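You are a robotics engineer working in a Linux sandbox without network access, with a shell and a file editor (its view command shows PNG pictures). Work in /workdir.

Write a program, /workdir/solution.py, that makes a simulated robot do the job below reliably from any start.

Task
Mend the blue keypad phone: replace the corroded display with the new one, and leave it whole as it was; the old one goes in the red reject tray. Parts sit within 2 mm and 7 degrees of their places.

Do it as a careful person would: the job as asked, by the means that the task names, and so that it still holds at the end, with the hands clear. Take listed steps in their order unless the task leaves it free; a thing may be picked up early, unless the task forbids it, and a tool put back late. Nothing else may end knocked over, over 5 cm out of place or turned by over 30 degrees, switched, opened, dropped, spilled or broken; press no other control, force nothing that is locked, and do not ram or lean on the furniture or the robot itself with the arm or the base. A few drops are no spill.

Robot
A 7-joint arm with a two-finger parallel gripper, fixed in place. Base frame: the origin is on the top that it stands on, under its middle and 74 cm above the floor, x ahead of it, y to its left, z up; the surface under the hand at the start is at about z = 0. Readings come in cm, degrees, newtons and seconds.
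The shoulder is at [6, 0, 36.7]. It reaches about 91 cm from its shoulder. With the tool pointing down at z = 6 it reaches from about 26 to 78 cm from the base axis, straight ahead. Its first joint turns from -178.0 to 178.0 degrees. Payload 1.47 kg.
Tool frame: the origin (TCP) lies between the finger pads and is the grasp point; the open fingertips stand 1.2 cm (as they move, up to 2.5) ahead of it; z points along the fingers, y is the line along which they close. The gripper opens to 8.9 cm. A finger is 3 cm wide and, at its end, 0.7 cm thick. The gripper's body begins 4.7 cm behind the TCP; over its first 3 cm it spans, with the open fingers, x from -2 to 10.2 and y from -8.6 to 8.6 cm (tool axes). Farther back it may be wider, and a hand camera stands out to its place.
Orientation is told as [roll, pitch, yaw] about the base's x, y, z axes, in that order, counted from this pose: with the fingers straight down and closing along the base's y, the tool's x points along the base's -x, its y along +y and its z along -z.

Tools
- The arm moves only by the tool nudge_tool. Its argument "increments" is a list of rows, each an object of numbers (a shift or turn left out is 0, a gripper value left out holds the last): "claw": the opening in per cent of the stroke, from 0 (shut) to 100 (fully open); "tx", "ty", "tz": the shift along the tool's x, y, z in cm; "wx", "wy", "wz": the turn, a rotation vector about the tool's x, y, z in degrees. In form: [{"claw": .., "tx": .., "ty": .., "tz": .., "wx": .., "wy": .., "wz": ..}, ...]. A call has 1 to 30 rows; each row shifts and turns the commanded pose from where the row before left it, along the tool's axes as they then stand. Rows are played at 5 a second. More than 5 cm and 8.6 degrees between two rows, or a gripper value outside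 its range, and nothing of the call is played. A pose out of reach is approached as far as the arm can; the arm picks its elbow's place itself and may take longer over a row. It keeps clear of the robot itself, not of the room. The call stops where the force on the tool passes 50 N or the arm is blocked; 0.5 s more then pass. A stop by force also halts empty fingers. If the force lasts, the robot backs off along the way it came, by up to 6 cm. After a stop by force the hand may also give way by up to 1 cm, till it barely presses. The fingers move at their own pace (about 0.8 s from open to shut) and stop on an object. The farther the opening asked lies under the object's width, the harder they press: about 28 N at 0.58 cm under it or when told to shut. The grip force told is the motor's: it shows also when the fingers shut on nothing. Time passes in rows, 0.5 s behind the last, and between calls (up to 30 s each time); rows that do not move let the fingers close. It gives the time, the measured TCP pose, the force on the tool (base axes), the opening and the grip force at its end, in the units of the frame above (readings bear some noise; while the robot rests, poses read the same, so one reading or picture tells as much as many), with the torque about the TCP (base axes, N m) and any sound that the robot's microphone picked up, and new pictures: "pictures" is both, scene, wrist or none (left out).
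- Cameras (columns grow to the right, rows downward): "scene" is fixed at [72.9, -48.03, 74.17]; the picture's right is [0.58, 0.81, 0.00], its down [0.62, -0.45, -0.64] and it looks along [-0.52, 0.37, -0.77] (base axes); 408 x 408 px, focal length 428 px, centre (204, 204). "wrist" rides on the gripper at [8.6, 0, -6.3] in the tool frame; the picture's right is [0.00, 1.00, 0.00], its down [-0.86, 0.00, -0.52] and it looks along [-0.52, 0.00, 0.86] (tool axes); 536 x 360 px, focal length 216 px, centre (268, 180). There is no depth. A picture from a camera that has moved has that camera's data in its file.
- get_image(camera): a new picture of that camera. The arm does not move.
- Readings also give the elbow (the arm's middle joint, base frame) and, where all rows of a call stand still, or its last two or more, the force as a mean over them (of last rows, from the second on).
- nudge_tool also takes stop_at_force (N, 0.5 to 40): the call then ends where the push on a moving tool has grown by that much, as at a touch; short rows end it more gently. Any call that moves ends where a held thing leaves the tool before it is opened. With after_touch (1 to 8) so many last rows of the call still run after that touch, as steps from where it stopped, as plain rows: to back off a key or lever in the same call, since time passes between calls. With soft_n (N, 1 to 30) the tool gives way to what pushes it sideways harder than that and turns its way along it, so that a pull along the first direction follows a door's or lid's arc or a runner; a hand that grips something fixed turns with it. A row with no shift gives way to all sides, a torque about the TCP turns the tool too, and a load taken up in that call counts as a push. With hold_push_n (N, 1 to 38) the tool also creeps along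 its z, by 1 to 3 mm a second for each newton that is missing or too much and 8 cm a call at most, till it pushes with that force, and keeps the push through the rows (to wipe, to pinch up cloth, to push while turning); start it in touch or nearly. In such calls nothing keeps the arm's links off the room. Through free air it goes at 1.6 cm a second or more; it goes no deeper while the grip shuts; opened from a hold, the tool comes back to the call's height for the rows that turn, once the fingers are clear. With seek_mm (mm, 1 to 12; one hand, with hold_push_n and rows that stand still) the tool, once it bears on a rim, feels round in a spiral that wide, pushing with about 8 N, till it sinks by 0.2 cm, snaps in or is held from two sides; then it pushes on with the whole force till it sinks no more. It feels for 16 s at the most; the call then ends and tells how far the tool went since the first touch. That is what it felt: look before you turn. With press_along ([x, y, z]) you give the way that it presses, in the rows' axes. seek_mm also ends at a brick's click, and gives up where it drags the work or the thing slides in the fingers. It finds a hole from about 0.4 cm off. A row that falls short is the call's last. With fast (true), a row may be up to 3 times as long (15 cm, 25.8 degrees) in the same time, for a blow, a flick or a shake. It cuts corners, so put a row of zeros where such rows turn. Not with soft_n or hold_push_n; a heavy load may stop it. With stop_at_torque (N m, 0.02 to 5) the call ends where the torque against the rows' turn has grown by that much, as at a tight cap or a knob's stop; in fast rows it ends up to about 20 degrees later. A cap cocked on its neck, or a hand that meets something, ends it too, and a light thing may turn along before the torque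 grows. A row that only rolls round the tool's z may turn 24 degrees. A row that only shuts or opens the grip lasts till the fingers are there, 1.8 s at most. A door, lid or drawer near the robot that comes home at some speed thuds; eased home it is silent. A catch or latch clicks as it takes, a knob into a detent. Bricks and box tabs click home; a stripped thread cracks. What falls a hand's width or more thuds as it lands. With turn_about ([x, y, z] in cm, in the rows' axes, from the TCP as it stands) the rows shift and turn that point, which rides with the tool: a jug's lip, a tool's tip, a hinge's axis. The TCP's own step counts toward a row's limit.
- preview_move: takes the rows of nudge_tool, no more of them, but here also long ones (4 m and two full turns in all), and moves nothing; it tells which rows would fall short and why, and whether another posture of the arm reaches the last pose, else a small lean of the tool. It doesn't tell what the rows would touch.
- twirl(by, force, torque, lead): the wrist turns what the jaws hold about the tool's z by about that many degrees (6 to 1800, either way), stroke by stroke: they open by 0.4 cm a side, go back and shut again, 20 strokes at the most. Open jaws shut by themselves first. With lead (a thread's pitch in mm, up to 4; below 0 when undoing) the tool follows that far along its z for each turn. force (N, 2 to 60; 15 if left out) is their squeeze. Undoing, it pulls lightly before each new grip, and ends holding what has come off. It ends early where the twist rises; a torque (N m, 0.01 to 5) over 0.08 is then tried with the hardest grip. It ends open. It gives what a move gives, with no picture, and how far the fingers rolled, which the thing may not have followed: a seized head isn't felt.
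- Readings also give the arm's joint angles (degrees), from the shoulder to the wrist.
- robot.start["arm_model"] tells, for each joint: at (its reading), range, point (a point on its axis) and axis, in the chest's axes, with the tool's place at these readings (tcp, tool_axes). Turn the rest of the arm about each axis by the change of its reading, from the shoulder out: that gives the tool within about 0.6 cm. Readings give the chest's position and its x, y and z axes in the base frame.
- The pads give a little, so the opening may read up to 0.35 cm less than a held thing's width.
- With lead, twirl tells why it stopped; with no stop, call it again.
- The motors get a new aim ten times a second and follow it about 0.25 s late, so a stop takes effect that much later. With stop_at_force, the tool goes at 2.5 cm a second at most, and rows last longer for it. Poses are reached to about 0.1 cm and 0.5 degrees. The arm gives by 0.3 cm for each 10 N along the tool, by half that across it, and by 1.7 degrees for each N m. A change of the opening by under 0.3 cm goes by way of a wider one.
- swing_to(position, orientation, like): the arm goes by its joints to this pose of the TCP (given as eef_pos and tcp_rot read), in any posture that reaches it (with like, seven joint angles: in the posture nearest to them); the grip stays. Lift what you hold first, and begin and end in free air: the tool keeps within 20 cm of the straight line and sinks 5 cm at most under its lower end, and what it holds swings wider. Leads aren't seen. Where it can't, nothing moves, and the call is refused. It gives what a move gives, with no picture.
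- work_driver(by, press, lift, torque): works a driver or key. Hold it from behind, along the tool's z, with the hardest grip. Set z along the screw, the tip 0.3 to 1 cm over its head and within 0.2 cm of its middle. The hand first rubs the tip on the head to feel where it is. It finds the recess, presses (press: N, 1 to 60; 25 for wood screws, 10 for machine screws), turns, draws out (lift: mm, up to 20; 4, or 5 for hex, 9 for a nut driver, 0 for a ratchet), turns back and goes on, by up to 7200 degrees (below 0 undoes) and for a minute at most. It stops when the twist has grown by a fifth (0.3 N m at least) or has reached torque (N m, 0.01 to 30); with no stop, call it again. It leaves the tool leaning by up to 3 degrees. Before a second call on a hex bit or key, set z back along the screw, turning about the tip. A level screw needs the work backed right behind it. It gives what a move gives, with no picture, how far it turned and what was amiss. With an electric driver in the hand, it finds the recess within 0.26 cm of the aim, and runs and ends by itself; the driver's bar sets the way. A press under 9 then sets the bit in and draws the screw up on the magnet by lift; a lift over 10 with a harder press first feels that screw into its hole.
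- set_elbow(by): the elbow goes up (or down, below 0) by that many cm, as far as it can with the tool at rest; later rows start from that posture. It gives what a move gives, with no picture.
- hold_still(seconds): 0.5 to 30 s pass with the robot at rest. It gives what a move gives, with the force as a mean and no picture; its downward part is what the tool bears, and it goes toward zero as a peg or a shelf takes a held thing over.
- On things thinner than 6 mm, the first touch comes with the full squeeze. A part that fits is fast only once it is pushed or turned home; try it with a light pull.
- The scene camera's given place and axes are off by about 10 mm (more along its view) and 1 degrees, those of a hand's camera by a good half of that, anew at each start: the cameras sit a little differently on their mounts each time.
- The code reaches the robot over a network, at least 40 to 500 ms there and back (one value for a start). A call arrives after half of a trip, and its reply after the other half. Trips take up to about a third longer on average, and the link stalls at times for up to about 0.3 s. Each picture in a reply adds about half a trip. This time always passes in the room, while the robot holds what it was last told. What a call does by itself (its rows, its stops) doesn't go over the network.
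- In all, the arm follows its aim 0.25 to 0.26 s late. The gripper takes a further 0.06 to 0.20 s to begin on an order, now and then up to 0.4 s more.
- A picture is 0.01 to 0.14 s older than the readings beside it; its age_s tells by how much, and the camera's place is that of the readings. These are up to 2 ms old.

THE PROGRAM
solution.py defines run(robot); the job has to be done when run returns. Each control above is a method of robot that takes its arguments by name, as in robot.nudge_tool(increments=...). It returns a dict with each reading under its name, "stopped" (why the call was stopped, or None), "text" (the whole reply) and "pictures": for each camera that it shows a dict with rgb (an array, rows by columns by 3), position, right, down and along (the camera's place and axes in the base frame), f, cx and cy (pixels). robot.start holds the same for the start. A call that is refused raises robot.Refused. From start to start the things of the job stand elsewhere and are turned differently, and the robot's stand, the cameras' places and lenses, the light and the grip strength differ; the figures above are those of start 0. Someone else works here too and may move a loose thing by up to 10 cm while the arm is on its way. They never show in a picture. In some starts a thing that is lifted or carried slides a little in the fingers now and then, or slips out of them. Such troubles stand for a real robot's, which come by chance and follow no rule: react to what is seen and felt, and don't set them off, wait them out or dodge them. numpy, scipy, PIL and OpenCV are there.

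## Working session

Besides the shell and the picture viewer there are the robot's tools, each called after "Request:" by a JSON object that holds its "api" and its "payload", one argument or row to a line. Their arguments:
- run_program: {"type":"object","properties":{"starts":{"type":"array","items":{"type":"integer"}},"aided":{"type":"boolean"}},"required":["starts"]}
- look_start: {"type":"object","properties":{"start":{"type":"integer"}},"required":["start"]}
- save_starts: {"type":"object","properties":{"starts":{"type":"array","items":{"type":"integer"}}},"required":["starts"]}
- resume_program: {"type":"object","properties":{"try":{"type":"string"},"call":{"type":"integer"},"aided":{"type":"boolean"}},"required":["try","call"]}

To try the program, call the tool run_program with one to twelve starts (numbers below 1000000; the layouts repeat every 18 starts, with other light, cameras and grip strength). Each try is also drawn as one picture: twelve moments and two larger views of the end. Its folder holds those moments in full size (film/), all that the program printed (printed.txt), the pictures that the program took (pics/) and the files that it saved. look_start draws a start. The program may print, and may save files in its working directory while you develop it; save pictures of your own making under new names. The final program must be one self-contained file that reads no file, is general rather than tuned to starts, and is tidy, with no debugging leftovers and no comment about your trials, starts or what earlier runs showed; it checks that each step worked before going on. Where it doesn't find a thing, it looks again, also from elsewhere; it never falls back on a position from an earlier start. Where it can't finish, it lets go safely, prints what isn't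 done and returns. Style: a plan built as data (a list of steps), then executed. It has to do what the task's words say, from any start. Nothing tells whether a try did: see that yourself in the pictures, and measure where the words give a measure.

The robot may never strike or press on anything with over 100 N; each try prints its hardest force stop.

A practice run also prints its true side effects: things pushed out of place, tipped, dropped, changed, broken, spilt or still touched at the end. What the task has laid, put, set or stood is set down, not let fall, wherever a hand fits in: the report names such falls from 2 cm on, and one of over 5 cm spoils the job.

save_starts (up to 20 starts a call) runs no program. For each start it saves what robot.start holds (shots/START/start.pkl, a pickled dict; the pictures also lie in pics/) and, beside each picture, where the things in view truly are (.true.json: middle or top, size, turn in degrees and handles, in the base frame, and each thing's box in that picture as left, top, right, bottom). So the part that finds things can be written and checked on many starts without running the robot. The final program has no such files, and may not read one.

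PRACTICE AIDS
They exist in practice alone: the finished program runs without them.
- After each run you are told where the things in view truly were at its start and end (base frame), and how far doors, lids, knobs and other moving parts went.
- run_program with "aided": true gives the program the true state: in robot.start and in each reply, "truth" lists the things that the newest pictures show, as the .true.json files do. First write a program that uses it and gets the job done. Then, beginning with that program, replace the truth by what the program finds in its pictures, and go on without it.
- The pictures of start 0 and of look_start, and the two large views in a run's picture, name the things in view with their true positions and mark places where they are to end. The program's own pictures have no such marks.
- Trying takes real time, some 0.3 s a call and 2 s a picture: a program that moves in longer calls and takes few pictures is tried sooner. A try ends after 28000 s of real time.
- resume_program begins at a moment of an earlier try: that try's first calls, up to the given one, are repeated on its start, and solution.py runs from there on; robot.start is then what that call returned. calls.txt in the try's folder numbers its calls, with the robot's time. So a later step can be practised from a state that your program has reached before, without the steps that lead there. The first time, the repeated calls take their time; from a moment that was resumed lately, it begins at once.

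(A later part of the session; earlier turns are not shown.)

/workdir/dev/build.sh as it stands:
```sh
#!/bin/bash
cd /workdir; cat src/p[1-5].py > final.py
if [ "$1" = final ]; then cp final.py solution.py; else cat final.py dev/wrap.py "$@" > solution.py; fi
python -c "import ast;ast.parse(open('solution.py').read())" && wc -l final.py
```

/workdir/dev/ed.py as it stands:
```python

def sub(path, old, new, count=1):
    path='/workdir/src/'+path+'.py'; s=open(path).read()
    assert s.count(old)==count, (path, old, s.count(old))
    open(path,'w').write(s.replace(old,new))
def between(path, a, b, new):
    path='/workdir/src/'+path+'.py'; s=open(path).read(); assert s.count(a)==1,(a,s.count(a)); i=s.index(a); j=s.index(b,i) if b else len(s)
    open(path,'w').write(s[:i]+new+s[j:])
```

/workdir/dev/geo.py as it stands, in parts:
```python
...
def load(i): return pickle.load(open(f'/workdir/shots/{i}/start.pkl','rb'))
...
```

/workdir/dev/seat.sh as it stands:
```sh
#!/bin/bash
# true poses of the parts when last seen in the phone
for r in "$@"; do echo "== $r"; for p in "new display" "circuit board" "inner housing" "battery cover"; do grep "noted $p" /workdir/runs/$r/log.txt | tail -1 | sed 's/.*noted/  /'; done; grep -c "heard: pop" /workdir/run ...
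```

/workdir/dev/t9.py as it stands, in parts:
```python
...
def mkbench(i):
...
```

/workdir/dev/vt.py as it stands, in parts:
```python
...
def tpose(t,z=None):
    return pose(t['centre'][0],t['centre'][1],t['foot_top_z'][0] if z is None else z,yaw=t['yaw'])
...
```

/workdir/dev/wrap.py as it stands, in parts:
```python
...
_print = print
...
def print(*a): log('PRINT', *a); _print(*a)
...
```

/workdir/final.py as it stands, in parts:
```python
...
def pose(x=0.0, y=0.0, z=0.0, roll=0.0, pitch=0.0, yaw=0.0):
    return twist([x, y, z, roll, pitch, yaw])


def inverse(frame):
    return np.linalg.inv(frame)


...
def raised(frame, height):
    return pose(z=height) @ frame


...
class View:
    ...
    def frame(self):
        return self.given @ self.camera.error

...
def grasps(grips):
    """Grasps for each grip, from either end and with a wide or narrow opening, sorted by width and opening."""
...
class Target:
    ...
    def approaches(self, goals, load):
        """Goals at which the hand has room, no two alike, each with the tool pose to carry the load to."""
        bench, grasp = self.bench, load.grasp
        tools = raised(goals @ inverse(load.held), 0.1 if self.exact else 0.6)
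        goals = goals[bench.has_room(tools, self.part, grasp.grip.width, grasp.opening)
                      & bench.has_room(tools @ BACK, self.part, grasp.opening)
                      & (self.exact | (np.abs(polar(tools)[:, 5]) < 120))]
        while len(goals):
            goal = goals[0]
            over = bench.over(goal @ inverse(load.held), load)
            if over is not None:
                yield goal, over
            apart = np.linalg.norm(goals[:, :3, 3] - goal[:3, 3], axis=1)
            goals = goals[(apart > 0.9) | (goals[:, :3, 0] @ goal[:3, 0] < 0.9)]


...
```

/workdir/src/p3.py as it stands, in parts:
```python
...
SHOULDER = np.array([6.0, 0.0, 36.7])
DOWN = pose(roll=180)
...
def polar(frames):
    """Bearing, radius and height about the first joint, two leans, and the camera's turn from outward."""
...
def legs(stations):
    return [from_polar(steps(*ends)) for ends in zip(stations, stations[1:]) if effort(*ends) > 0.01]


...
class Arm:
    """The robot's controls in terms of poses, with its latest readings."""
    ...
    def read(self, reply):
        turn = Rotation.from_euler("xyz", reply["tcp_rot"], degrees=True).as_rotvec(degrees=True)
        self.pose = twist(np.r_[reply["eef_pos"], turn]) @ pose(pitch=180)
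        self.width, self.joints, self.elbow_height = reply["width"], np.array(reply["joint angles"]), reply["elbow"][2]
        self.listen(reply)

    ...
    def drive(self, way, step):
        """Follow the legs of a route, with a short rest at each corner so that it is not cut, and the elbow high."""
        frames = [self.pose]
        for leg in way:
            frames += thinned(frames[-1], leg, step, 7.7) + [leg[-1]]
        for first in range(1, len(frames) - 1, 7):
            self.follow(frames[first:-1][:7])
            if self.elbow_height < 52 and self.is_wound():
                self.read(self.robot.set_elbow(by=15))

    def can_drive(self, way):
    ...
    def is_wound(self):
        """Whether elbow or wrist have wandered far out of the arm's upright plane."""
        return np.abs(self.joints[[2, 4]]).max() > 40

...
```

```bash
cd /workdir; grep -n "" runs/041_start45/calls.txt | sed -n '1,3p;225,275p' | cut -c1-80 | awk '{printf "%s | ", $0} END {print ""}'; grep -n " 29[0-9]\.[0-9] s" runs/041_start45/calls.txt
```

```text
1:1 5.1 s nudge_tool | 2:2 7.1 s nudge_tool | 3:3 9.1 s nudge_tool | 225:225 335.4 s nudge_tool | 226:226 336.6 s nudge_tool | 227:227 336.7 s get_image | 228:228 339.0 s nudge_tool | 229:229 339.1 s get_image | 230:230 339.8 s preview_move | 231:231 341.9 s nudge_tool | 232:232 346.1 s swing_to | 233:233 347.6 s nudge_tool | 234:234 347.7 s preview_move | 235:235 347.9 s preview_move | 236:236 348.8 s nudge_tool | 237:237 350.8 s nudge_tool | 238:238 351.6 s nudge_tool | 239:239 351.7 s get_image | 240:240 353.3 s nudge_tool | 241:241 355.6 s nudge_tool | 242:242 356.6 s nudge_tool | 243:243 357.6 s nudge_tool | 244:244 359.5 s nudge_tool | 245:245 361.9 s nudge_tool | 246:246 362.6 s nudge_tool | 247:247 362.7 s preview_move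 | 248:248 364.5 s nudge_tool | 249:249 364.6 s get_image | 250:250 366.0 s nudge_tool | 251:251 367.2 s nudge_tool | 252:252 368.6 s nudge_tool | 253:253 369.9 s nudge_tool | 254:254 371.4 s nudge_tool | 255:255 373.0 s nudge_tool | 256:256 373.1 s get_image | 257:257 374.6 s nudge_tool | 258:258 375.8 s nudge_tool | 259:259 377.2 s nudge_tool | 260:260 378.6 s nudge_tool | 261:261 379.9 s nudge_tool | 262:262 381.8 s nudge_tool | 263:263 383.0 s nudge_tool | 264:264 383.1 s get_image | 265:265 385.7 s nudge_tool | 266:266 385.8 s get_image | 267:267 387.8 s nudge_tool | 268:268 387.9 s preview_move | 269:269 388.0 s preview_move | 270:270 389.1 s nudge_tool | 271:271 390.2 s nudge_tool | 272:272 390.3 s get_image | 273:273 392.0 s nudge_tool | 274:274 394.2 s nudge_tool | 275:275 395.2 s nudge_tool | 
179:179 290.3 s nudge_tool
180:180 291.4 s nudge_tool
181:181 293.9 s nudge_tool
182:182 293.9 s get_image
183:183 294.8 s preview_move
184:184 296.9 s nudge_tool
185:185 297.7 s nudge_tool
186:186 298.5 s nudge_tool
187:187 298.6 s preview_move
188:188 298.7 s preview_move
189:189 298.8 s preview_move
190:190 298.9 s preview_move
191:191 299.0 s preview_move
192:192 299.1 s preview_move
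193:193 299.2 s preview_move
194:194 299.3 s preview_move
195:195 299.4 s preview_move
196:196 299.5 s preview_move
197:197 299.6 s preview_move
198:198 299.7 s preview_move
```

```bash
cd /workdir; cat > dev/x1.py <<'E'
def run(robot):
    a = Arm(robot)
    _print('start', a.joints.round(), a.elbow_height, polar(a.pose).round())
    for by in (30, 30):
        a.read(robot.set_elbow(by=by)); _print('elbow', a.joints.round(), a.elbow_height, polar(a.pose).round(1))
    now = polar(a.pose)
    a.drive(legs([now, np.r_[now[0], now[1], 32, now[3:]], np.r_[now[0], 31, 32, 0, 0, 0]]), 4.4)
    _print('up', a.joints.round(), a.elbow_height, polar(a.pose).round(1))
E
dev/build.sh dev/x1.py
```

```text
1572 final.py
```

Request:
{"api": "resume_program", "payload": {
  "try": "041_start45",
  "call": 181,
  "aided": true
}}

```text
start 45: the program ran to its end; ended at 304 s after 6 calls; force stops 0; side effects: none; picture: runs/045_start45/film.png
truly, at the start (base frame, cm): new display middle [24.3, -4.7, 1.6], turned -125.0 degrees; phone fascia middle [24.7, 17.7, 2.2], turned -135.0 degrees; grey inner housing middle [24.7, 17.7, 2.7], turned -135.0 degrees; blue battery cover middle [24.7, 17.7, 3.7], turned -135.0 degrees; tray top [34.0, 34.5, 0.4], turned -135.0 degrees; red reject tray middle [34.0, 34.5, 1.0], turned -135.0 degrees; leaflet middle [48.8, 11.6, 13.3], turned -134.0 degrees
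truly, at the end (base frame, cm): keypad middle [22.9, 15.8, 2.2], turned -135.0 degrees; new display middle [22.7, 36.8, 0.3], turned -170.0 degrees; red circuit board middle [15.0, 24.9, 2.2], turned -136.0 degrees; round speaker middle [17.8, 27.7, 2.4], turned -136.0 degrees; phone fascia middle [24.7, 17.7, 2.2], turned -135.0 degrees; grey inner housing middle [16.3, 26.2, 0.9], turned -135.0 degrees; blue battery cover middle [40.9, 27.3, 0.4], turned -136.0 degrees; corroded display middle [34.1, 34.5, 0.7], turned -135.0 degrees; tray top [34.1, 34.5, 0.4], turned -135.0 degrees; red reject tray middle [34.1, 34.5, 1.0], turned -135.0 degrees; leaflet middle [48.8, 11.6, 13.3], turned -134.0 degrees
start [143.  46. -54. 151.  -9.  -3. -81.] 54.71 [ 68.  39.   6. -31. -17. 116.]
elbow [108.  28. -29. 142. -84.  20. -26.] 60.46 [ 68.5  39.2   5.7 -30.7 -17.3 116.4]
elbow [ 94.  25. -16. 142. -88.  26. -25.] 61.39 [ 68.4  39.2   5.7 -30.7 -17.3 116.4]
up [ 81. -32. -11. 147.  -6.  64.   6.] 63.9 [68.5 31.  31.8  0.2 -0.2 -0.1]
```

```bash
cd /workdir; ls runs | tail -4; grep -n "def regroup" -A12 src/p5.py; grep -n "def straighten" -A10 src/p3.py; grep -n "def rise_over" -A10 src/p5.py; grep -n "Trying again\|carried to\|choose" runs/041_start40/log.txt | cut -c1-200 | tail -24
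```

```text
044_start124
044_start126
044_start46
045_start45
43:    def regroup(self, bearing):
44-        """Take the empty hand up into free air, at this bearing if it can get there, and straighten the arm."""
45-        now = polar(self.arm.pose)
46-        for station in ([bearing, 31, 32, 0, 0, 0], [now[0], 31, 32, 0, 0, now[5]], now + [0, 3, 16, 0, 0, 0]):
47-            if self.travel(from_polar(np.array(station))):
48-                return self.arm.straighten(self.arm.pose)
49-
50-    def unwind(self):
51-        if self.arm.is_wound() and not self.load:
52-            self.regroup(polar(self.arm.pose)[0])
53-
54-    def check_load(self):
55-        if self.load and self.arm.width < self.load.grasp.grip.width - 0.4:
268:    def straighten(self, goal):
269-        """Swing them back into it, with the tool ending at a goal; tells whether the arm could."""
270-        bearing, *_, turn = polar(goal)
271-        angles = Rotation.from_matrix((goal @ pose(pitch=180))[:3, :3]).as_euler("xyz", degrees=True)
272-        with contextlib.suppress(self.robot.Refused):
273-            self.read(self.robot.swing_to(position=goal[:3, 3].tolist(), orientation=angles.tolist(),
274-                                          like=[float(bearing), 0, 0, 160, 0, 20, -float(turn)]))
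275-        return distance(self.pose, goal) < 1 and not self.is_wound()
276-
277-    def set_opening(self, width, push=0.0):
278-        """Open or shut the fingers, after a push of that length along them."""
165:    def rise_over(self, point):
166-        """Go above a point, higher than anything on the bench, with the arm straight and the camera outward."""
167-        arm, start, goal = self.arm, polar(self.arm.pose), polar(pose(*point) @ DOWN)
168-        over = np.r_[goal[0], max(goal[1], 31), 32, 0, 0, 0]
169-        self.drive(legs([start, np.r_[start[0], max(start[1], 31), max(start[2], 32), start[3:]]]))
170-        if not (arm.is_wound() and arm.straighten(from_polar(over))):
171-            up = polar(arm.pose)
172-            self.drive(legs([up, np.r_[over[:2], up[2:]], over]))
173-
174-    def scan_from(self, point):
175-        """Look around from high above a point for the phone and the leaflet."""
101:[  166 c 89 cpu  27]   carried to (-7.50 -12.00 0.00 yaw -0.0 tilt 0.0) at (-7.41 -12.00 3.17 yaw 0.0 tilt 0.1)
107:[  175 c 94 cpu  28]   choose circuit board OnBattery ((4.5, -0.35, 0, 0.0, False, 0, 0, False, 0.0), 5.5, 'psi 28', 'OnBattery')
120:[  193 c105 cpu  29]   carried to (-5.73 -12.10 2.00 yaw 0.0 tilt 0.0) at (-5.69 -12.14 3.34 yaw 0.0 tilt 0.1)
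126:[  203 c110 cpu  31]   choose corroded display InTray ((3.8, 0.15, 0, 0, False, 0, 0, False, 0.0), 4.8, 'psi 24', 'InTray')
139:[  225 c125 cpu  33]   carried to (-24.38 3.47 0.40 yaw 12.4 tilt 0.0) at (-24.51 3.32 3.15 yaw 12.2 tilt 0.2)
148:[  236 c131 cpu  36]   choose new display InPhone ((4.4, -0.45, 0, 0, True, -20, -8, False, 5.333333333333333), 5.666666666666667, 'psi 166', 'OnTable')
157:[  266 c145 cpu  38]   carried to (-13.50 1.50 0.00 yaw -0.0 tilt 0.0) at (-13.34 1.49 3.29 yaw -0.3 tilt 0.2)
164:[  283 c154 cpu  40]   choose new display InPhone ((3.8, 0.15, 0, 0, False, 0, 0, False, 0.0), 4.8, 'psi 20', 'InPhone')
173:[  300 c164 cpu  40]   carried to (-3.00 0.00 2.00 yaw -0.0 tilt 0.0) at (-3.11 0.09 3.31 yaw 0.2 tilt 0.2)
197:[  321 c179 cpu  43]   choose circuit board InPhone ((4.5, -0.35, 0, 0.0, False, 0, 0, False, 0.0), 5.5, 'psi -5', 'InPhone')
206:[  339 c190 cpu  43]   carried to (0.00 0.00 2.50 yaw -0.0 tilt 0.0) at (0.10 -0.03 3.65 yaw 0.1 tilt 0.1)
230:[  365 c208 cpu  46]   choose inner housing InPhone ((5.4, 0.4, 0, 0.0, False, 0, 0, False, 0.0), 6.4, 'psi -5', 'InPhone')
239:[  387 c222 cpu  47]   carried to (0.00 0.00 1.90 yaw -0.0 tilt 0.0) at (-0.02 0.13 3.59 yaw -0.3 tilt 0.1)
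259:[  413 c236 cpu  49]   choose battery cover InPhone ((5.6, 0.1, 0, 0.0, False, 0, 0, False, 0.0), 6.6, 'psi 1', 'InPhone')
268:[  432 c247 cpu  50]   carried to (-24.00 -9.00 0.00 yaw -0.0 tilt 0.0) at (-24.01 -8.96 3.03 yaw -0.1 tilt 0.2)
273:[  439 c251 cpu  51] PRINT Trying again: there is no way to carry the battery cover to its place.
274:[  439 c251 cpu  51]   choose battery cover InPhone ((5.6, 0.1, 0, 0.0, False, 0, 0, False, 0.0), 6.6, 'psi 1', 'InPhone')
283:[  458 c263 cpu  53]   carried to (-24.00 -9.00 0.00 yaw -0.0 tilt 0.0) at (-24.02 -8.97 3.00 yaw -0.1 tilt 0.4)
288:[  465 c267 cpu  53] PRINT Trying again: there is no way to carry the battery cover to its place.
289:[  465 c267 cpu  53]   choose battery cover InPhone ((5.6, 0.1, 0, 0.0, False, 0, 0, False, 0.0), 6.6, 'psi 1', 'InPhone')
298:[  486 c280 cpu  55]   carried to (-24.00 -9.00 0.00 yaw -0.0 tilt 0.0) at (-24.04 -9.02 3.00 yaw -0.3 tilt 0.3)
303:[  492 c284 cpu  55] PRINT Trying again: there is no way to carry the battery cover to its place.
304:[  492 c284 cpu  55]   choose battery cover InPhone ((5.6, 0.1, 0, 0.0, False, 0, 0, False, 0.0), 6.6, 'psi 1', 'InPhone')
313:[  517 c299 cpu  56]   carried to (0.00 0.00 3.30 yaw -0.0 tilt 0.0) at (-0.12 0.04 4.33 yaw -0.3 tilt 0.2)
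```

```bash
cd /workdir; sed -n 255,273p runs/041_start40/log.txt | cut -c1-220; cd dev; cat > t26.py <<'E'
from t9 import *
np.set_printoptions(precision=2,suppress=True,linewidth=220)
def gaps(frames):
    upper_arm, forearm, hand, wrist_offset = 29.8, 35.1, 24.7, 7.6
    axis = frames[:, :3, 2]
    wrist = frames[:, :3, 3] - hand * axis - SHOULDER
    aside = wrist - axis * (wrist * axis).sum(axis=1, keepdims=True)
    wrist -= wrist_offset * aside / np.linalg.norm(aside, axis=1, keepdims=True)
    gap = np.linalg.norm(wrist, axis=1)
    bend = np.arccos(np.clip((upper_arm ** 2 + gap ** 2 - forearm ** 2) / (2 * upper_arm * gap), -1, 1))
    return gap, -upper_arm * np.cos(np.arcsin(wrist[:, 2] / gap) + bend)
for i in range(18):
    W=lay(i); P=tpose(W['blue battery cover'],0)
    T=np.array([P@pose(z=z+2.2)@DOWN for z in (2.5,3.4,4.0,4.5,5,5.5,6.5,8,10,12,15)])
    g,o=gaps(T); print(i,'r %.1f'%polar(P@DOWN)[1],g,o.max().round(1))
E
python t26.py
```

```text
[  404 c234 cpu  49]     noted inner housing (-0.00 -0.03 1.90 yaw 0.2 tilt 0.0) TRUE (-0.05 0.02 1.90 yaw 0.0 tilt 0)
[  404 c234 cpu  49] PRINT Done: snap the inner housing back.
[  407 c235 cpu  49]       joints [  50.   39. -106.  123. -141.  -74.  134.]
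[  413 c236 cpu  49]       swing [-28.   0.   0. 160.   0.  20.  -0.] [-28. -31.   0. 147.   0.  64.  -0.] 
[  413 c236 cpu  49]   choose battery cover InPhone ((5.6, 0.1, 0, 0.0, False, 0, 0, False, 0.0), 6.6, 'psi 1', 'InPhone')
[  418 c239 cpu  49]       joints [-10.  26.   7. 136. -10.  18.   7.]
[  418 c240 cpu  49]       picture wrist 
[  418 c240 cpu  49]     track blue battery cover 1 q 1.09 (-24.17 -9.09 0.00 yaw 0.0 tilt 0.5) from (-24.17 -9.09 0.00 yaw 0.0 tilt 0.0) TRUE (-24.24 -9.10 0.00 yaw 0.0 tilt 0)
[  418 c240 cpu  50]     noted battery cover (-24.16 -9.09 0.00 yaw 0.0 tilt 0.0) TRUE (-24.24 -9.10 0.00 yaw 0.0 tilt 0)
[  423 c242 cpu  50]     feel False F 2.5 miss [-0.   -0.06  0.15] None
[  424 c243 cpu  50]     reach_in False [-0.03 -0.05 -0.02 -0.    0.2   0.07]
[  426 c244 cpu  50]     opening 5.0 5.59
[  432 c247 cpu  50]       joints [-10.  27.   7. 136. -10.  17.   6.]
[  432 c247 cpu  50]   carried to (-24.00 -9.00 0.00 yaw -0.0 tilt 0.0) at (-24.01 -8.96 3.03 yaw -0.1 tilt 0.2)
[  436 c248 cpu  50]     feel True F 2.5 miss [ 0.01 -0.02  0.01] (-24.00 -9.00 0.01 yaw -0.1 tilt 0.4)
[  439 c251 cpu  50]       picture wrist 
[  439 c251 cpu  51]     track blue battery cover 1 q 1.09 (-24.09 -9.01 -0.00 yaw -0.1 tilt 0.3) from (-24.00 -9.00 0.01 yaw -0.1 tilt 0.4) TRUE (-24.14 -9.00 0.00 yaw 0.0 tilt 0)
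[  439 c251 cpu  51]     noted battery cover (-24.09 -9.01 0.00 yaw -0.1 tilt 0.0) TRUE (-24.14 -9.00 0.00 yaw 0.0 tilt 0)
[  439 c251 cpu  51] PRINT Trying again: there is no way to carry the battery cover to its place.
0 r 30.7 [24.2  23.95 23.79 23.68 23.57 23.47 23.31 23.15 23.08 23.18 23.65] 2.0
1 r 27.3 [21.04 20.74 20.57 20.43 20.31 20.19 20.   19.81 19.73 19.85 20.4 ] 5.9
2 r 25.1 [18.98 18.66 18.46 18.31 18.17 18.04 17.83 17.62 17.53 17.66 18.28] 8.7
3 r 25.1 [18.98 18.66 18.46 18.31 18.17 18.04 17.83 17.62 17.53 17.66 18.28] 8.7
4 r 21.5 [15.67 15.28 15.03 14.85 14.68 14.52 14.26 13.99 13.87 14.04 14.81] 14.3
5 r 25.1 [18.98 18.66 18.46 18.31 18.17 18.04 17.83 17.62 17.53 17.66 18.28] 8.7
6 r 21.5 [15.7  15.3  15.06 14.87 14.7  14.55 14.28 14.01 13.9  14.07 14.84] 14.3
7 r 25.1 [18.98 18.66 18.46 18.31 18.17 18.04 17.83 17.62 17.53 17.66 18.28] 8.7
8 r 27.3 [21.04 20.74 20.57 20.43 20.31 20.19 20.   19.81 19.73 19.85 20.4 ] 5.9
9 r 25.7 [19.56 19.24 19.05 18.91 18.77 18.65 18.45 18.24 18.15 18.28 18.88] 7.9
10 r 25.7 [19.56 19.24 19.05 18.91 18.77 18.65 18.45 18.24 18.15 18.28 18.88] 7.9
11 r 35.2 [28.58 28.36 28.23 28.13 28.04 27.96 27.82 27.69 27.63 27.72 28.11] -2.5
12 r 27.3 [21.04 20.74 20.57 20.43 20.31 20.19 20.   19.81 19.73 19.85 20.4 ] 5.9
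13 r 27.3 [21.04 20.74 20.57 20.43 20.31 20.19 20.   19.81 19.73 19.85 20.4 ] 5.9
14 r 29.4 [23.02 22.75 22.59 22.47 22.36 22.26 22.08 21.91 21.84 21.95 22.45] 3.4
15 r 27.3 [21.04 20.74 20.57 20.43 20.31 20.19 20.   19.81 19.73 19.85 20.4 ] 5.9
16 r 30.7 [24.2  23.95 23.79 23.68 23.57 23.47 23.31 23.15 23.08 23.18 23.65] 2.0
17 r 24.5 [18.42 18.09 17.88 17.73 17.58 17.45 17.23 17.01 16.92 17.06 17.7 ] 9.6
```

```bash
cd /workdir/dev; cat > t27.py <<'E'
from t9 import *
from t26 import gaps
np.set_printoptions(precision=2,suppress=True,linewidth=220)
for L in (4,6):
    b,W=mkbench(L)
    for part in (b.cover,b.housing,b.board,b.old_display):
        g=[g for (w,o),gr in part.grasps.items() for g in gr if g.grip.cost==0]
        for grasp in g:
            tool=part.frame@grasp.frame
            if abs(polar(tool)[5])>100: continue
            T=np.array([raised(tool,z) for z in (0,.1,1,1.1,1.5,2,3.5,3.6,4,5)])
            G,O=gaps(T); print(L,part.name,'psi %.0f'%polar(tool)[5],'z %.2f'%tool[2,3],G,O)
        part.frame=None
E
python t27.py | tail -8; grep -n "overhang" src_v*/p3.py | cut -c1-200
```

```text
4 battery cover psi 28 z 5.59 [15.28 15.24 14.89 14.85 14.71 14.56 14.17 14.15 14.08 13.94] [-9.13 -8.91 -6.9  -6.67 -5.75 -4.6  -1.09 -0.86  0.08  2.37]
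4 inner housing psi 28 z 4.53 [15.76 15.71 15.31 15.26 15.1  14.91 14.43 14.4  14.3  14.09] [-11.38 -11.18  -9.26  -9.04  -8.16  -7.04  -3.58  -3.34  -2.4   -0.07]
4 circuit board psi 28 z 4.52 [15.76 15.71 15.31 15.27 15.11 14.91 14.43 14.4  14.3  14.09] [-11.4  -11.2   -9.28  -9.06  -8.18  -7.06  -3.6   -3.36  -2.43  -0.09]
4 corroded display psi 24 z 4.58 [18.15 18.11 17.77 17.73 17.59 17.43 17.02 17.   16.91 16.74] [-11.81 -11.64 -10.02  -9.83  -9.09  -8.16  -5.3   -5.11  -4.34  -2.41]
6 battery cover psi 15 z 5.59 [15.3  15.26 14.91 14.88 14.74 14.58 14.2  14.18 14.1  13.97] [-9.13 -8.92 -6.91 -6.68 -5.77 -4.61 -1.11 -0.88  0.05  2.34]
6 inner housing psi 15 z 4.53 [15.78 15.73 15.33 15.29 15.12 14.93 14.45 14.42 14.32 14.11] [-11.39 -11.18  -9.27  -9.05  -8.17  -7.05  -3.59  -3.36  -2.42  -0.09]
6 circuit board psi 15 z 4.52 [15.78 15.73 15.33 15.29 15.13 14.94 14.45 14.43 14.32 14.12] [-11.41 -11.2   -9.29  -9.07  -8.19  -7.07  -3.62  -3.38  -2.45  -0.11]
6 corroded display psi 14 z 4.58 [18.36 18.32 17.98 17.95 17.81 17.65 17.25 17.23 17.14 16.97] [-11.87 -11.69 -10.1   -9.92  -9.19  -8.27  -5.45  -5.26  -4.5   -2.61]
src_v1/p3.py:64:    overhang = -upper_arm * np.cos(np.arcsin(wrist[:, 2] / gap) + bend)
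src_v1/p3.py:65:    return (gap > 14.1) & (gap < 61) & (overhang < 12) & (np.abs(polar(frames)[:, 5]) < 168)
src_v2/p3.py:66:    overhang = -upper_arm * np.cos(np.arcsin(wrist[:, 2] / gap) + bend)
src_v2/p3.py:67:    return (gap > 14.1) & (gap < 61) & (overhang < 12) & (np.abs(polar(frames)[:, 5]) < 168)
src_v3/p3.py:66:    overhang = -upper_arm * np.cos(np.arcsin(wrist[:, 2] / gap) + bend)
src_v3/p3.py:67:    return (gap > 14.1) & (gap < 61) & (overhang < 12) & (np.abs(polar(frames)[:, 5]) < 168)
src_v4/p3.py:67:    overhang = -upper_arm * np.cos(np.arcsin(wrist[:, 2] / gap) + bend)
src_v4/p3.py:68:    return (gap > 14.1) & (gap < 61) & (overhang < 12) & (np.abs(polar(frames)[:, 5]) < 168)
src_v5/p3.py:67:    overhang = -upper_arm * np.cos(np.arcsin(wrist[:, 2] / gap) + bend)
src_v5/p3.py:68:    return (gap > 14.1) & (gap < 61) & (overhang < 12) & (np.abs(polar(frames)[:, 5]) < 168)
```

```bash
cd /workdir/dev; cat > /tmp/e.py <<'E'
from ed import *
sub('p3','''            if self.elbow_height < 52 and self.is_wound():
                self.read(self.robot.set_elbow(by=15))
''','''            if self.elbow_height < 52:
                self.lift_elbow()
''')
sub('p3','''    def straighten(self, goal):
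        """Swing them back into it, with the tool ending at a goal; tells whether the arm could."""
''','''    def lift_elbow(self):
        """Bring them nearer to it, with the tool at rest."""
        if self.is_wound():
            self.read(self.robot.set_elbow(by=15))

    def straighten(self, goal):
        """Swing them back into it, with the tool ending at a goal; tells whether the arm could."""
''')
sub('p5','''        now = polar(self.arm.pose)
        for station in ([bearing''','''        self.arm.lift_elbow()
        now = polar(self.arm.pose)
        for station in ([bearing''')
sub('p4','''        tools = raised(goals @ inverse(load.held), 0.1 if self.exact else 0.6)''','''        tools = raised(goals @ inverse(grasp.held), 0.1 if self.exact else 0.6)''')
E
PYTHONPATH=. python /tmp/e.py; ./build.sh; awk 'length>120' ../src/*.py
```

```text
1578 final.py
```

Request:
{"api": "run_program", "payload": {
  "starts": [46,124,126,45,40,109,63,114],
  "aided": true
}}

```text
start 46: the program ran to its end; ended at 354 s after 271 calls; force stops 0; side effects: none; picture: runs/046_start46/film.png
truly, at the start (base frame, cm): new display middle [18.1, 2.0, 1.6], turned -104.0 degrees; phone fascia middle [24.7, 17.7, 2.2], turned -135.0 degrees; grey inner housing middle [24.7, 17.7, 2.7], turned -135.0 degrees; blue battery cover middle [24.7, 17.7, 3.7], turned -135.0 degrees; tray top [37.7, 37.6, 0.4], turned -112.0 degrees; leaflet middle [40.6, 1.9, 13.3], turned -135.0 degrees; small parts board middle [18.1, 2.0, 0.7], turned -104.0 degrees
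truly, at the end (base frame, cm): phone fascia middle [24.7, 17.7, 2.2], turned -135.0 degrees; grey inner housing middle [24.7, 17.7, 2.7], turned -135.0 degrees; blue battery cover middle [24.7, 17.7, 3.7], turned -135.0 degrees; corroded display middle [37.8, 37.6, 0.7], turned -141.0 degrees; tray top [37.7, 37.6, 0.4], turned -112.0 degrees; leaflet middle [40.6, 1.9, 13.3], turned -135.0 degrees; small parts board middle [18.1, 2.0, 0.7], turned -104.0 degrees; red reject tray middle [37.7, 37.6, 1.0], turned -112.0 degrees
Done: find the phone.
Done: measure the phone and the room around it.
Done: find the new display.
Done: find the reject tray.
Done: take off the battery cover.
Done: take out the inner housing with the battery.
Done: lift out the circuit board.
Done: put the corroded display in the reject tray.
Done: seat the new display.
Done: put the circuit board back on its pins.
Done: snap the inner housing back.
Done: snap the battery cover back.
Done: move the hand clear.

start 124: the program ran to its end; ended at 993 s after 679 calls; force stops 0; side effects: none; picture: runs/046_start124/film.png
truly, at the start (base frame, cm): new display middle [56.5, 7.8, 1.6], turned -32.0 degrees; phone fascia middle [35.0, 10.0, 2.2], turned 0.0 degrees; grey inner housing middle [35.0, 10.0, 2.7], turned 0.0 degrees; blue battery cover middle [35.0, 10.0, 3.7], turned 0.0 degrees; tray top [16.5, 14.2, 0.4], turned 15.0 degrees; small parts board middle [56.5, 7.8, 0.7], turned -32.0 degrees; leaflet middle [35.0, 32.4, 13.3], turned 0.0 degrees
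truly, at the end (base frame, cm): phone fascia middle [35.0, 10.0, 2.2], turned 0.0 degrees; grey inner housing middle [35.0, 10.0, 2.7], turned 0.0 degrees; blue battery cover middle [35.0, 10.0, 3.7], turned 0.0 degrees; corroded display middle [16.8, 14.5, 0.7], turned 14.0 degrees; tray top [16.5, 14.2, 0.4], turned 15.0 degrees; leaflet middle [35.0, 32.4, 13.3], turned 0.0 degrees; red reject tray middle [16.5, 14.2, 1.0], turned 15.0 degrees; small parts board middle [56.5, 7.8, 0.7], turned -32.0 degrees
Done: find the phone.
Done: measure the phone and the room around it.
Done: find the new display.
Done: find the reject tray.
Done: take off the battery cover.
Done: take out the inner housing with the battery.
Trying again: the fingers did not close on the circuit board.
Done: lift out the circuit board.
Done: put the corroded display in the reject tray.
Trying again: the new display cannot be made out between the fingers.
Trying again: the fingers did not close on the new display.
Trying again: the fingers did not close on the new display.
Trying again: the fingers did not close on the new display.
Trying again: the fingers did not close on the new display.
Trying again: the fingers did not close on the new display.
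Trying again: the fingers did not close on the new display.
Trying again: the new display does not go into its seat.
Trying again: the part slipped out of the fingers.
Done: seat the new display.
Done: put the circuit board back on its pins.
Done: snap the inner housing back.
Done: snap the battery cover back.
Done: move the hand clear.

start 126: the program ran to its end; ended at 461 s after 306 calls; force stops 0; side effects: none; picture: runs/046_start126/film.png
truly, at the start (base frame, cm): new display middle [54.2, -9.5, 1.6], turned 17.0 degrees; phone fascia middle [35.0, -10.0, 2.2], turned 0.0 degrees; grey inner housing middle [35.0, -10.0, 2.7], turned 0.0 degrees; blue battery cover middle [35.0, -10.0, 3.7], turned 0.0 degrees; tray top [16.5, -15.5, 0.4], turned -7.0 degrees; leaflet middle [36.0, 11.2, 13.3], turned 0.0 degrees; small parts board middle [54.2, -9.5, 0.7], turned 17.0 degrees
truly, at the end (base frame, cm): phone fascia middle [35.0, -10.0, 2.2], turned 0.0 degrees; grey inner housing middle [35.0, -10.0, 2.7], turned 0.0 degrees; blue battery cover middle [35.0, -10.0, 3.7], turned 0.0 degrees; corroded display middle [16.6, -15.9, 0.7], turned -6.0 degrees; tray top [16.5, -15.6, 0.4], turned -7.0 degrees; leaflet middle [36.0, 11.2, 13.3], turned 0.0 degrees; small parts board middle [54.2, -9.5, 0.7], turned 17.0 degrees; red reject tray middle [16.5, -15.6, 1.0], turned -7.0 degrees
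Done: find the phone.
Done: measure the phone and the room around it.
Done: find the new display.
Done: find the reject tray.
Trying again: the part slipped out of the fingers.
Done: take off the battery cover.
Done: take out the inner housing with the battery.
Done: lift out the circuit board.
Done: put the corroded display in the reject tray.
Done: seat the new display.
Done: put the circuit board back on its pins.
Done: snap the inner housing back.
Done: snap the battery cover back.
Done: move the hand clear.

start 45: the program ran to its end; ended at 667 s after 467 calls; force stops 0; side effects: none; picture: runs/046_start45/film.png
truly, at the start (base frame, cm): new display middle [24.3, -4.7, 1.6], turned -125.0 degrees; phone fascia middle [24.7, 17.7, 2.2], turned -135.0 degrees; grey inner housing middle [24.7, 17.7, 2.7], turned -135.0 degrees; blue battery cover middle [24.7, 17.7, 3.7], turned -135.0 degrees; tray top [34.0, 34.5, 0.4], turned -135.0 degrees; red reject tray middle [34.0, 34.5, 1.0], turned -135.0 degrees; leaflet middle [48.8, 11.6, 13.3], turned -134.0 degrees
truly, at the end (base frame, cm): phone fascia middle [24.7, 17.7, 2.2], turned -135.0 degrees; grey inner housing middle [24.7, 17.7, 2.7], turned -135.0 degrees; blue battery cover middle [24.7, 17.7, 3.7], turned -135.0 degrees; corroded display middle [33.9, 34.6, 0.7], turned -135.0 degrees; tray top [34.1, 34.6, 0.4], turned -135.0 degrees; red reject tray middle [34.1, 34.6, 1.0], turned -135.0 degrees; leaflet middle [48.8, 11.6, 13.3], turned -134.0 degrees; small parts board middle [24.3, -4.7, 0.7], turned -125.0 degrees
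Done: find the phone.
Done: measure the phone and the room around it.
Done: find the new display.
Done: find the reject tray.
Done: take off the battery cover.
Done: take out the inner housing with the battery.
Done: lift out the circuit board.
Done: put the corroded display in the reject tray.
Trying again: the hand did not get where it was sent.
Trying again: the hand did not get where it was sent.
Trying again: the hand did not get where it was sent.
Trying again: the new display does not go into its seat.
Done: seat the new display.
Done: put the circuit board back on its pins.
Done: snap the inner housing back.
Done: snap the battery cover back.
Done: move the hand clear.

start 40: the program ran to its end; ended at 478 s after 316 calls; force stops 0; side effects: none; picture: runs/046_start40/film.png
truly, at the start (base frame, cm): new display middle [7.0, -16.1, 1.6], turned 178.0 degrees; grey inner housing middle [25.0, -10.0, 2.7], turned 180.0 degrees; blue battery cover middle [25.0, -10.0, 3.7], turned 180.0 degrees; tray top [49.4, -13.5, 0.4], turned 162.0 degrees; leaflet middle [25.7, -32.0, 13.3], turned 178.0 degrees; red reject tray middle [49.4, -13.5, 1.0], turned 162.0 degrees
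truly, at the end (base frame, cm): phone fascia middle [25.0, -10.0, 2.2], turned 180.0 degrees; grey inner housing middle [25.0, -10.0, 2.7], turned 180.0 degrees; blue battery cover middle [25.0, -10.0, 3.7], turned 180.0 degrees; corroded display middle [49.3, -13.5, 0.7], turned -168.0 degrees; tray top [49.4, -13.5, 0.4], turned 162.0 degrees; leaflet middle [25.7, -32.0, 13.3], turned 178.0 degrees; red reject tray middle [49.4, -13.5, 1.0], turned 162.0 degrees; small parts board middle [7.0, -16.1, 0.7], turned 178.0 degrees
Done: find the phone.
Done: measure the phone and the room around it.
Done: find the new display.
Done: find the reject tray.
Done: take off the battery cover.
Done: take out the inner housing with the battery.
Done: lift out the circuit board.
Done: put the corroded display in the reject tray.
Done: seat the new display.
Done: put the circuit board back on its pins.
Done: snap the inner housing back.
Done: snap the battery cover back.
Done: move the hand clear.

start 109: the program ran to its end; ended at 563 s after 444 calls; force stops 0; side effects: none; picture: runs/046_start109/film.png
truly, at the start (base frame, cm): new display middle [6.0, -16.9, 1.6], turned 163.0 degrees; grey inner housing middle [17.7, -24.7, 2.7], turned 135.0 degrees; blue battery cover middle [17.7, -24.7, 3.7], turned 135.0 degrees; tray top [33.6, -44.7, 0.4], turned 114.0 degrees
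truly, at the end (base frame, cm): grey inner housing middle [17.7, -24.7, 2.7], turned 135.0 degrees; blue battery cover middle [17.7, -24.7, 3.7], turned 135.0 degrees; corroded display middle [33.6, -44.6, 0.7], turned 145.0 degrees; tray top [33.6, -44.7, 0.4], turned 114.0 degrees; small parts board middle [6.0, -16.9, 0.7], turned 163.0 degrees; leaflet middle [1.9, -40.6, 13.3], turned 135.0 degrees; red reject tray middle [33.6, -44.7, 1.0], turned 114.0 degrees
Done: find the phone.
Done: measure the phone and the room around it.
Done: find the new display.
Done: find the reject tray.
Done: take off the battery cover.
Done: take out the inner housing with the battery.
Done: lift out the circuit board.
Done: put the corroded display in the reject tray.
Done: seat the new display.
Trying again: the circuit board has slid too far in the fingers.
Trying again: the circuit board has slid too far in the fingers.
Trying again: the circuit board has slid too far in the fingers.
Trying again: the circuit board has slid too far in the fingers.
Trying again: the circuit board has slid too far in the fingers.
Trying again: the circuit board has slid too far in the fingers.
Trying again: the circuit board has slid too far in the fingers.
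Done: put the circuit board back on its pins.
Done: snap the inner housing back.
Done: snap the battery cover back.
Done: move the hand clear.

start 63: the program ran to its end; ended at 524 s after 288 calls; force stops 0; side effects: none; picture: runs/046_start63/film.png
truly, at the start (base frame, cm): new display middle [24.3, -4.7, 1.6], turned -125.0 degrees; phone fascia middle [24.7, 17.7, 2.2], turned -135.0 degrees; grey inner housing middle [24.7, 17.7, 2.7], turned -135.0 degrees; blue battery cover middle [24.7, 17.7, 3.7], turned -135.0 degrees; tray top [34.0, 34.5, 0.4], turned -135.0 degrees; leaflet middle [48.8, 11.6, 13.3], turned -134.0 degrees; small parts board middle [24.3, -4.7, 0.7], turned -125.0 degrees
truly, at the end (base frame, cm): phone fascia middle [24.7, 17.7, 2.2], turned -135.0 degrees; grey inner housing middle [24.7, 17.7, 2.7], turned -135.0 degrees; blue battery cover middle [24.7, 17.7, 3.7], turned -135.0 degrees; corroded display middle [34.0, 34.6, 0.7], turned -135.0 degrees; tray top [34.0, 34.5, 0.4], turned -135.0 degrees; red reject tray middle [34.0, 34.5, 1.0], turned -135.0 degrees; leaflet middle [48.8, 11.6, 13.3], turned -134.0 degrees; small parts board middle [24.3, -4.7, 0.7], turned -125.0 degrees
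Done: find the phone.
Done: measure the phone and the room around it.
Done: find the new display.
Done: find the reject tray.
Done: take off the battery cover.
Done: take out the inner housing with the battery.
Done: lift out the circuit board.
Done: put the corroded display in the reject tray.
Done: seat the new display.
Done: put the circuit board back on its pins.
Done: snap the inner housing back.
Done: snap the battery cover back.
Done: move the hand clear.

start 114: the program ran to its end; ended at 376 s after 276 calls; force stops 0; side effects: none; picture: runs/046_start114/film.png
truly, at the start (base frame, cm): new display middle [20.7, -2.5, 1.6], turned -123.0 degrees; phone fascia middle [24.7, 10.6, 2.2], turned -135.0 degrees; grey inner housing middle [24.7, 10.6, 2.7], turned -135.0 degrees; blue battery cover middle [24.7, 10.6, 3.7], turned -135.0 degrees; tray top [37.9, 19.9, 0.4], turned -143.0 degrees; red reject tray middle [37.9, 19.9, 1.0], turned -143.0 degrees
truly, at the end (base frame, cm): phone fascia middle [24.7, 10.6, 2.2], turned -135.0 degrees; grey inner housing middle [24.7, 10.6, 2.7], turned -135.0 degrees; blue battery cover middle [24.7, 10.6, 3.7], turned -135.0 degrees; corroded display middle [38.0, 20.0, 0.7], turned -143.0 degrees; tray top [37.9, 19.9, 0.4], turned -143.0 degrees; red reject tray middle [37.9, 19.9, 1.0], turned -143.0 degrees; leaflet middle [40.6, -5.2, 13.3], turned -135.0 degrees; small parts board middle [20.7, -2.5, 0.7], turned -123.0 degrees
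Done: find the phone.
Done: measure the phone and the room around it.
Done: find the new display.
Done: find the reject tray.
Done: take off the battery cover.
Done: take out the inner housing with the battery.
Done: lift out the circuit board.
Done: put the corroded display in the reject tray.
Done: seat the new display.
Done: put the circuit board back on its pins.
Done: snap the inner housing back.
Done: snap the battery cover back.
Done: move the hand clear.
```

```bash
cd /workdir; dev/seat.sh runs/046_* 2>&1 | cut -c1-200 | head -70
```

```text
== runs/046_start109
grep: /workdir/runs/runs/046_start109/log.txt: No such file or directory
grep: /workdir/runs/runs/046_start109/log.txt: No such file or directory
grep: /workdir/runs/runs/046_start109/log.txt: No such file or directory
grep: /workdir/runs/runs/046_start109/log.txt: No such file or directory
grep: /workdir/runs/runs/046_start109/log.txt: No such file or directory
grep: /workdir/runs/runs/046_start109/log.txt: No such file or directory
grep: /workdir/runs/runs/046_start109/log.txt: No such file or directory

== runs/046_start114
grep: /workdir/runs/runs/046_start114/log.txt: No such file or directory
grep: /workdir/runs/runs/046_start114/log.txt: No such file or directory
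grep: /workdir/runs/runs/046_start114/log.txt: No such file or directory
grep: /workdir/runs/runs/046_start114/log.txt: No such file or directory
grep: /workdir/runs/runs/046_start114/log.txt: No such file or directory
grep: /workdir/runs/runs/046_start114/log.txt: No such file or directory
grep: /workdir/runs/runs/046_start114/log.txt: No such file or directory

== runs/046_start124
grep: /workdir/runs/runs/046_start124/log.txt: No such file or directory
grep: /workdir/runs/runs/046_start124/log.txt: No such file or directory
grep: /workdir/runs/runs/046_start124/log.txt: No such file or directory
grep: /workdir/runs/runs/046_start124/log.txt: No such file or directory
grep: /workdir/runs/runs/046_start124/log.txt: No such file or directory
grep: /workdir/runs/runs/046_start124/log.txt: No such file or directory
grep: /workdir/runs/runs/046_start124/log.txt: No such file or directory

== runs/046_start126
grep: /workdir/runs/runs/046_start126/log.txt: No such file or directory
grep: /workdir/runs/runs/046_start126/log.txt: No such file or directory
grep: /workdir/runs/runs/046_start126/log.txt: No such file or directory
grep: /workdir/runs/runs/046_start126/log.txt: No such file or directory
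grep: /workdir/runs/runs/046_start126/log.txt: No such file or directory
grep: /workdir/runs/runs/046_start126/log.txt: No such file or directory
grep: /workdir/runs/runs/046_start126/log.txt: No such file or directory

== runs/046_start40
grep: /workdir/runs/runs/046_start40/log.txt: No such file or directory
grep: /workdir/runs/runs/046_start40/log.txt: No such file or directory
grep: /workdir/runs/runs/046_start40/log.txt: No such file or directory
grep: /workdir/runs/runs/046_start40/log.txt: No such file or directory
grep: /workdir/runs/runs/046_start40/log.txt: No such file or directory
grep: /workdir/runs/runs/046_start40/log.txt: No such file or directory
grep: /workdir/runs/runs/046_start40/log.txt: No such file or directory

== runs/046_start45
grep: /workdir/runs/runs/046_start45/log.txt: No such file or directory
grep: /workdir/runs/runs/046_start45/log.txt: No such file or directory
grep: /workdir/runs/runs/046_start45/log.txt: No such file or directory
grep: /workdir/runs/runs/046_start45/log.txt: No such file or directory
grep: /workdir/runs/runs/046_start45/log.txt: No such file or directory
grep: /workdir/runs/runs/046_start45/log.txt: No such file or directory
grep: /workdir/runs/runs/046_start45/log.txt: No such file or directory

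== runs/046_start46
grep: /workdir/runs/runs/046_start46/log.txt: No such file or directory
grep: /workdir/runs/runs/046_start46/log.txt: No such file or directory
grep: /workdir/runs/runs/046_start46/log.txt: No such file or directory
grep: /workdir/runs/runs/046_start46/log.txt: No such file or directory
grep: /workdir/runs/runs/046_start46/log.txt: No such file or directory
grep: /workdir/runs/runs/046_start46/log.txt: No such file or directory
grep: /workdir/runs/runs/046_start46/log.txt: No such file or directory

== runs/046_start63
grep: /workdir/runs/runs/046_start63/log.txt: No such file or directory
grep: /workdir/runs/runs/046_start63/log.txt: No such file or directory
grep: /workdir/runs/runs/046_start63/log.txt: No such file or directory
grep: /workdir/runs/runs/046_start63/log.txt: No such file or directory
grep: /workdir/runs/runs/046_start63/log.txt: No such file or directory
grep: /workdir/runs/runs/046_start63/log.txt: No such file or directory
```

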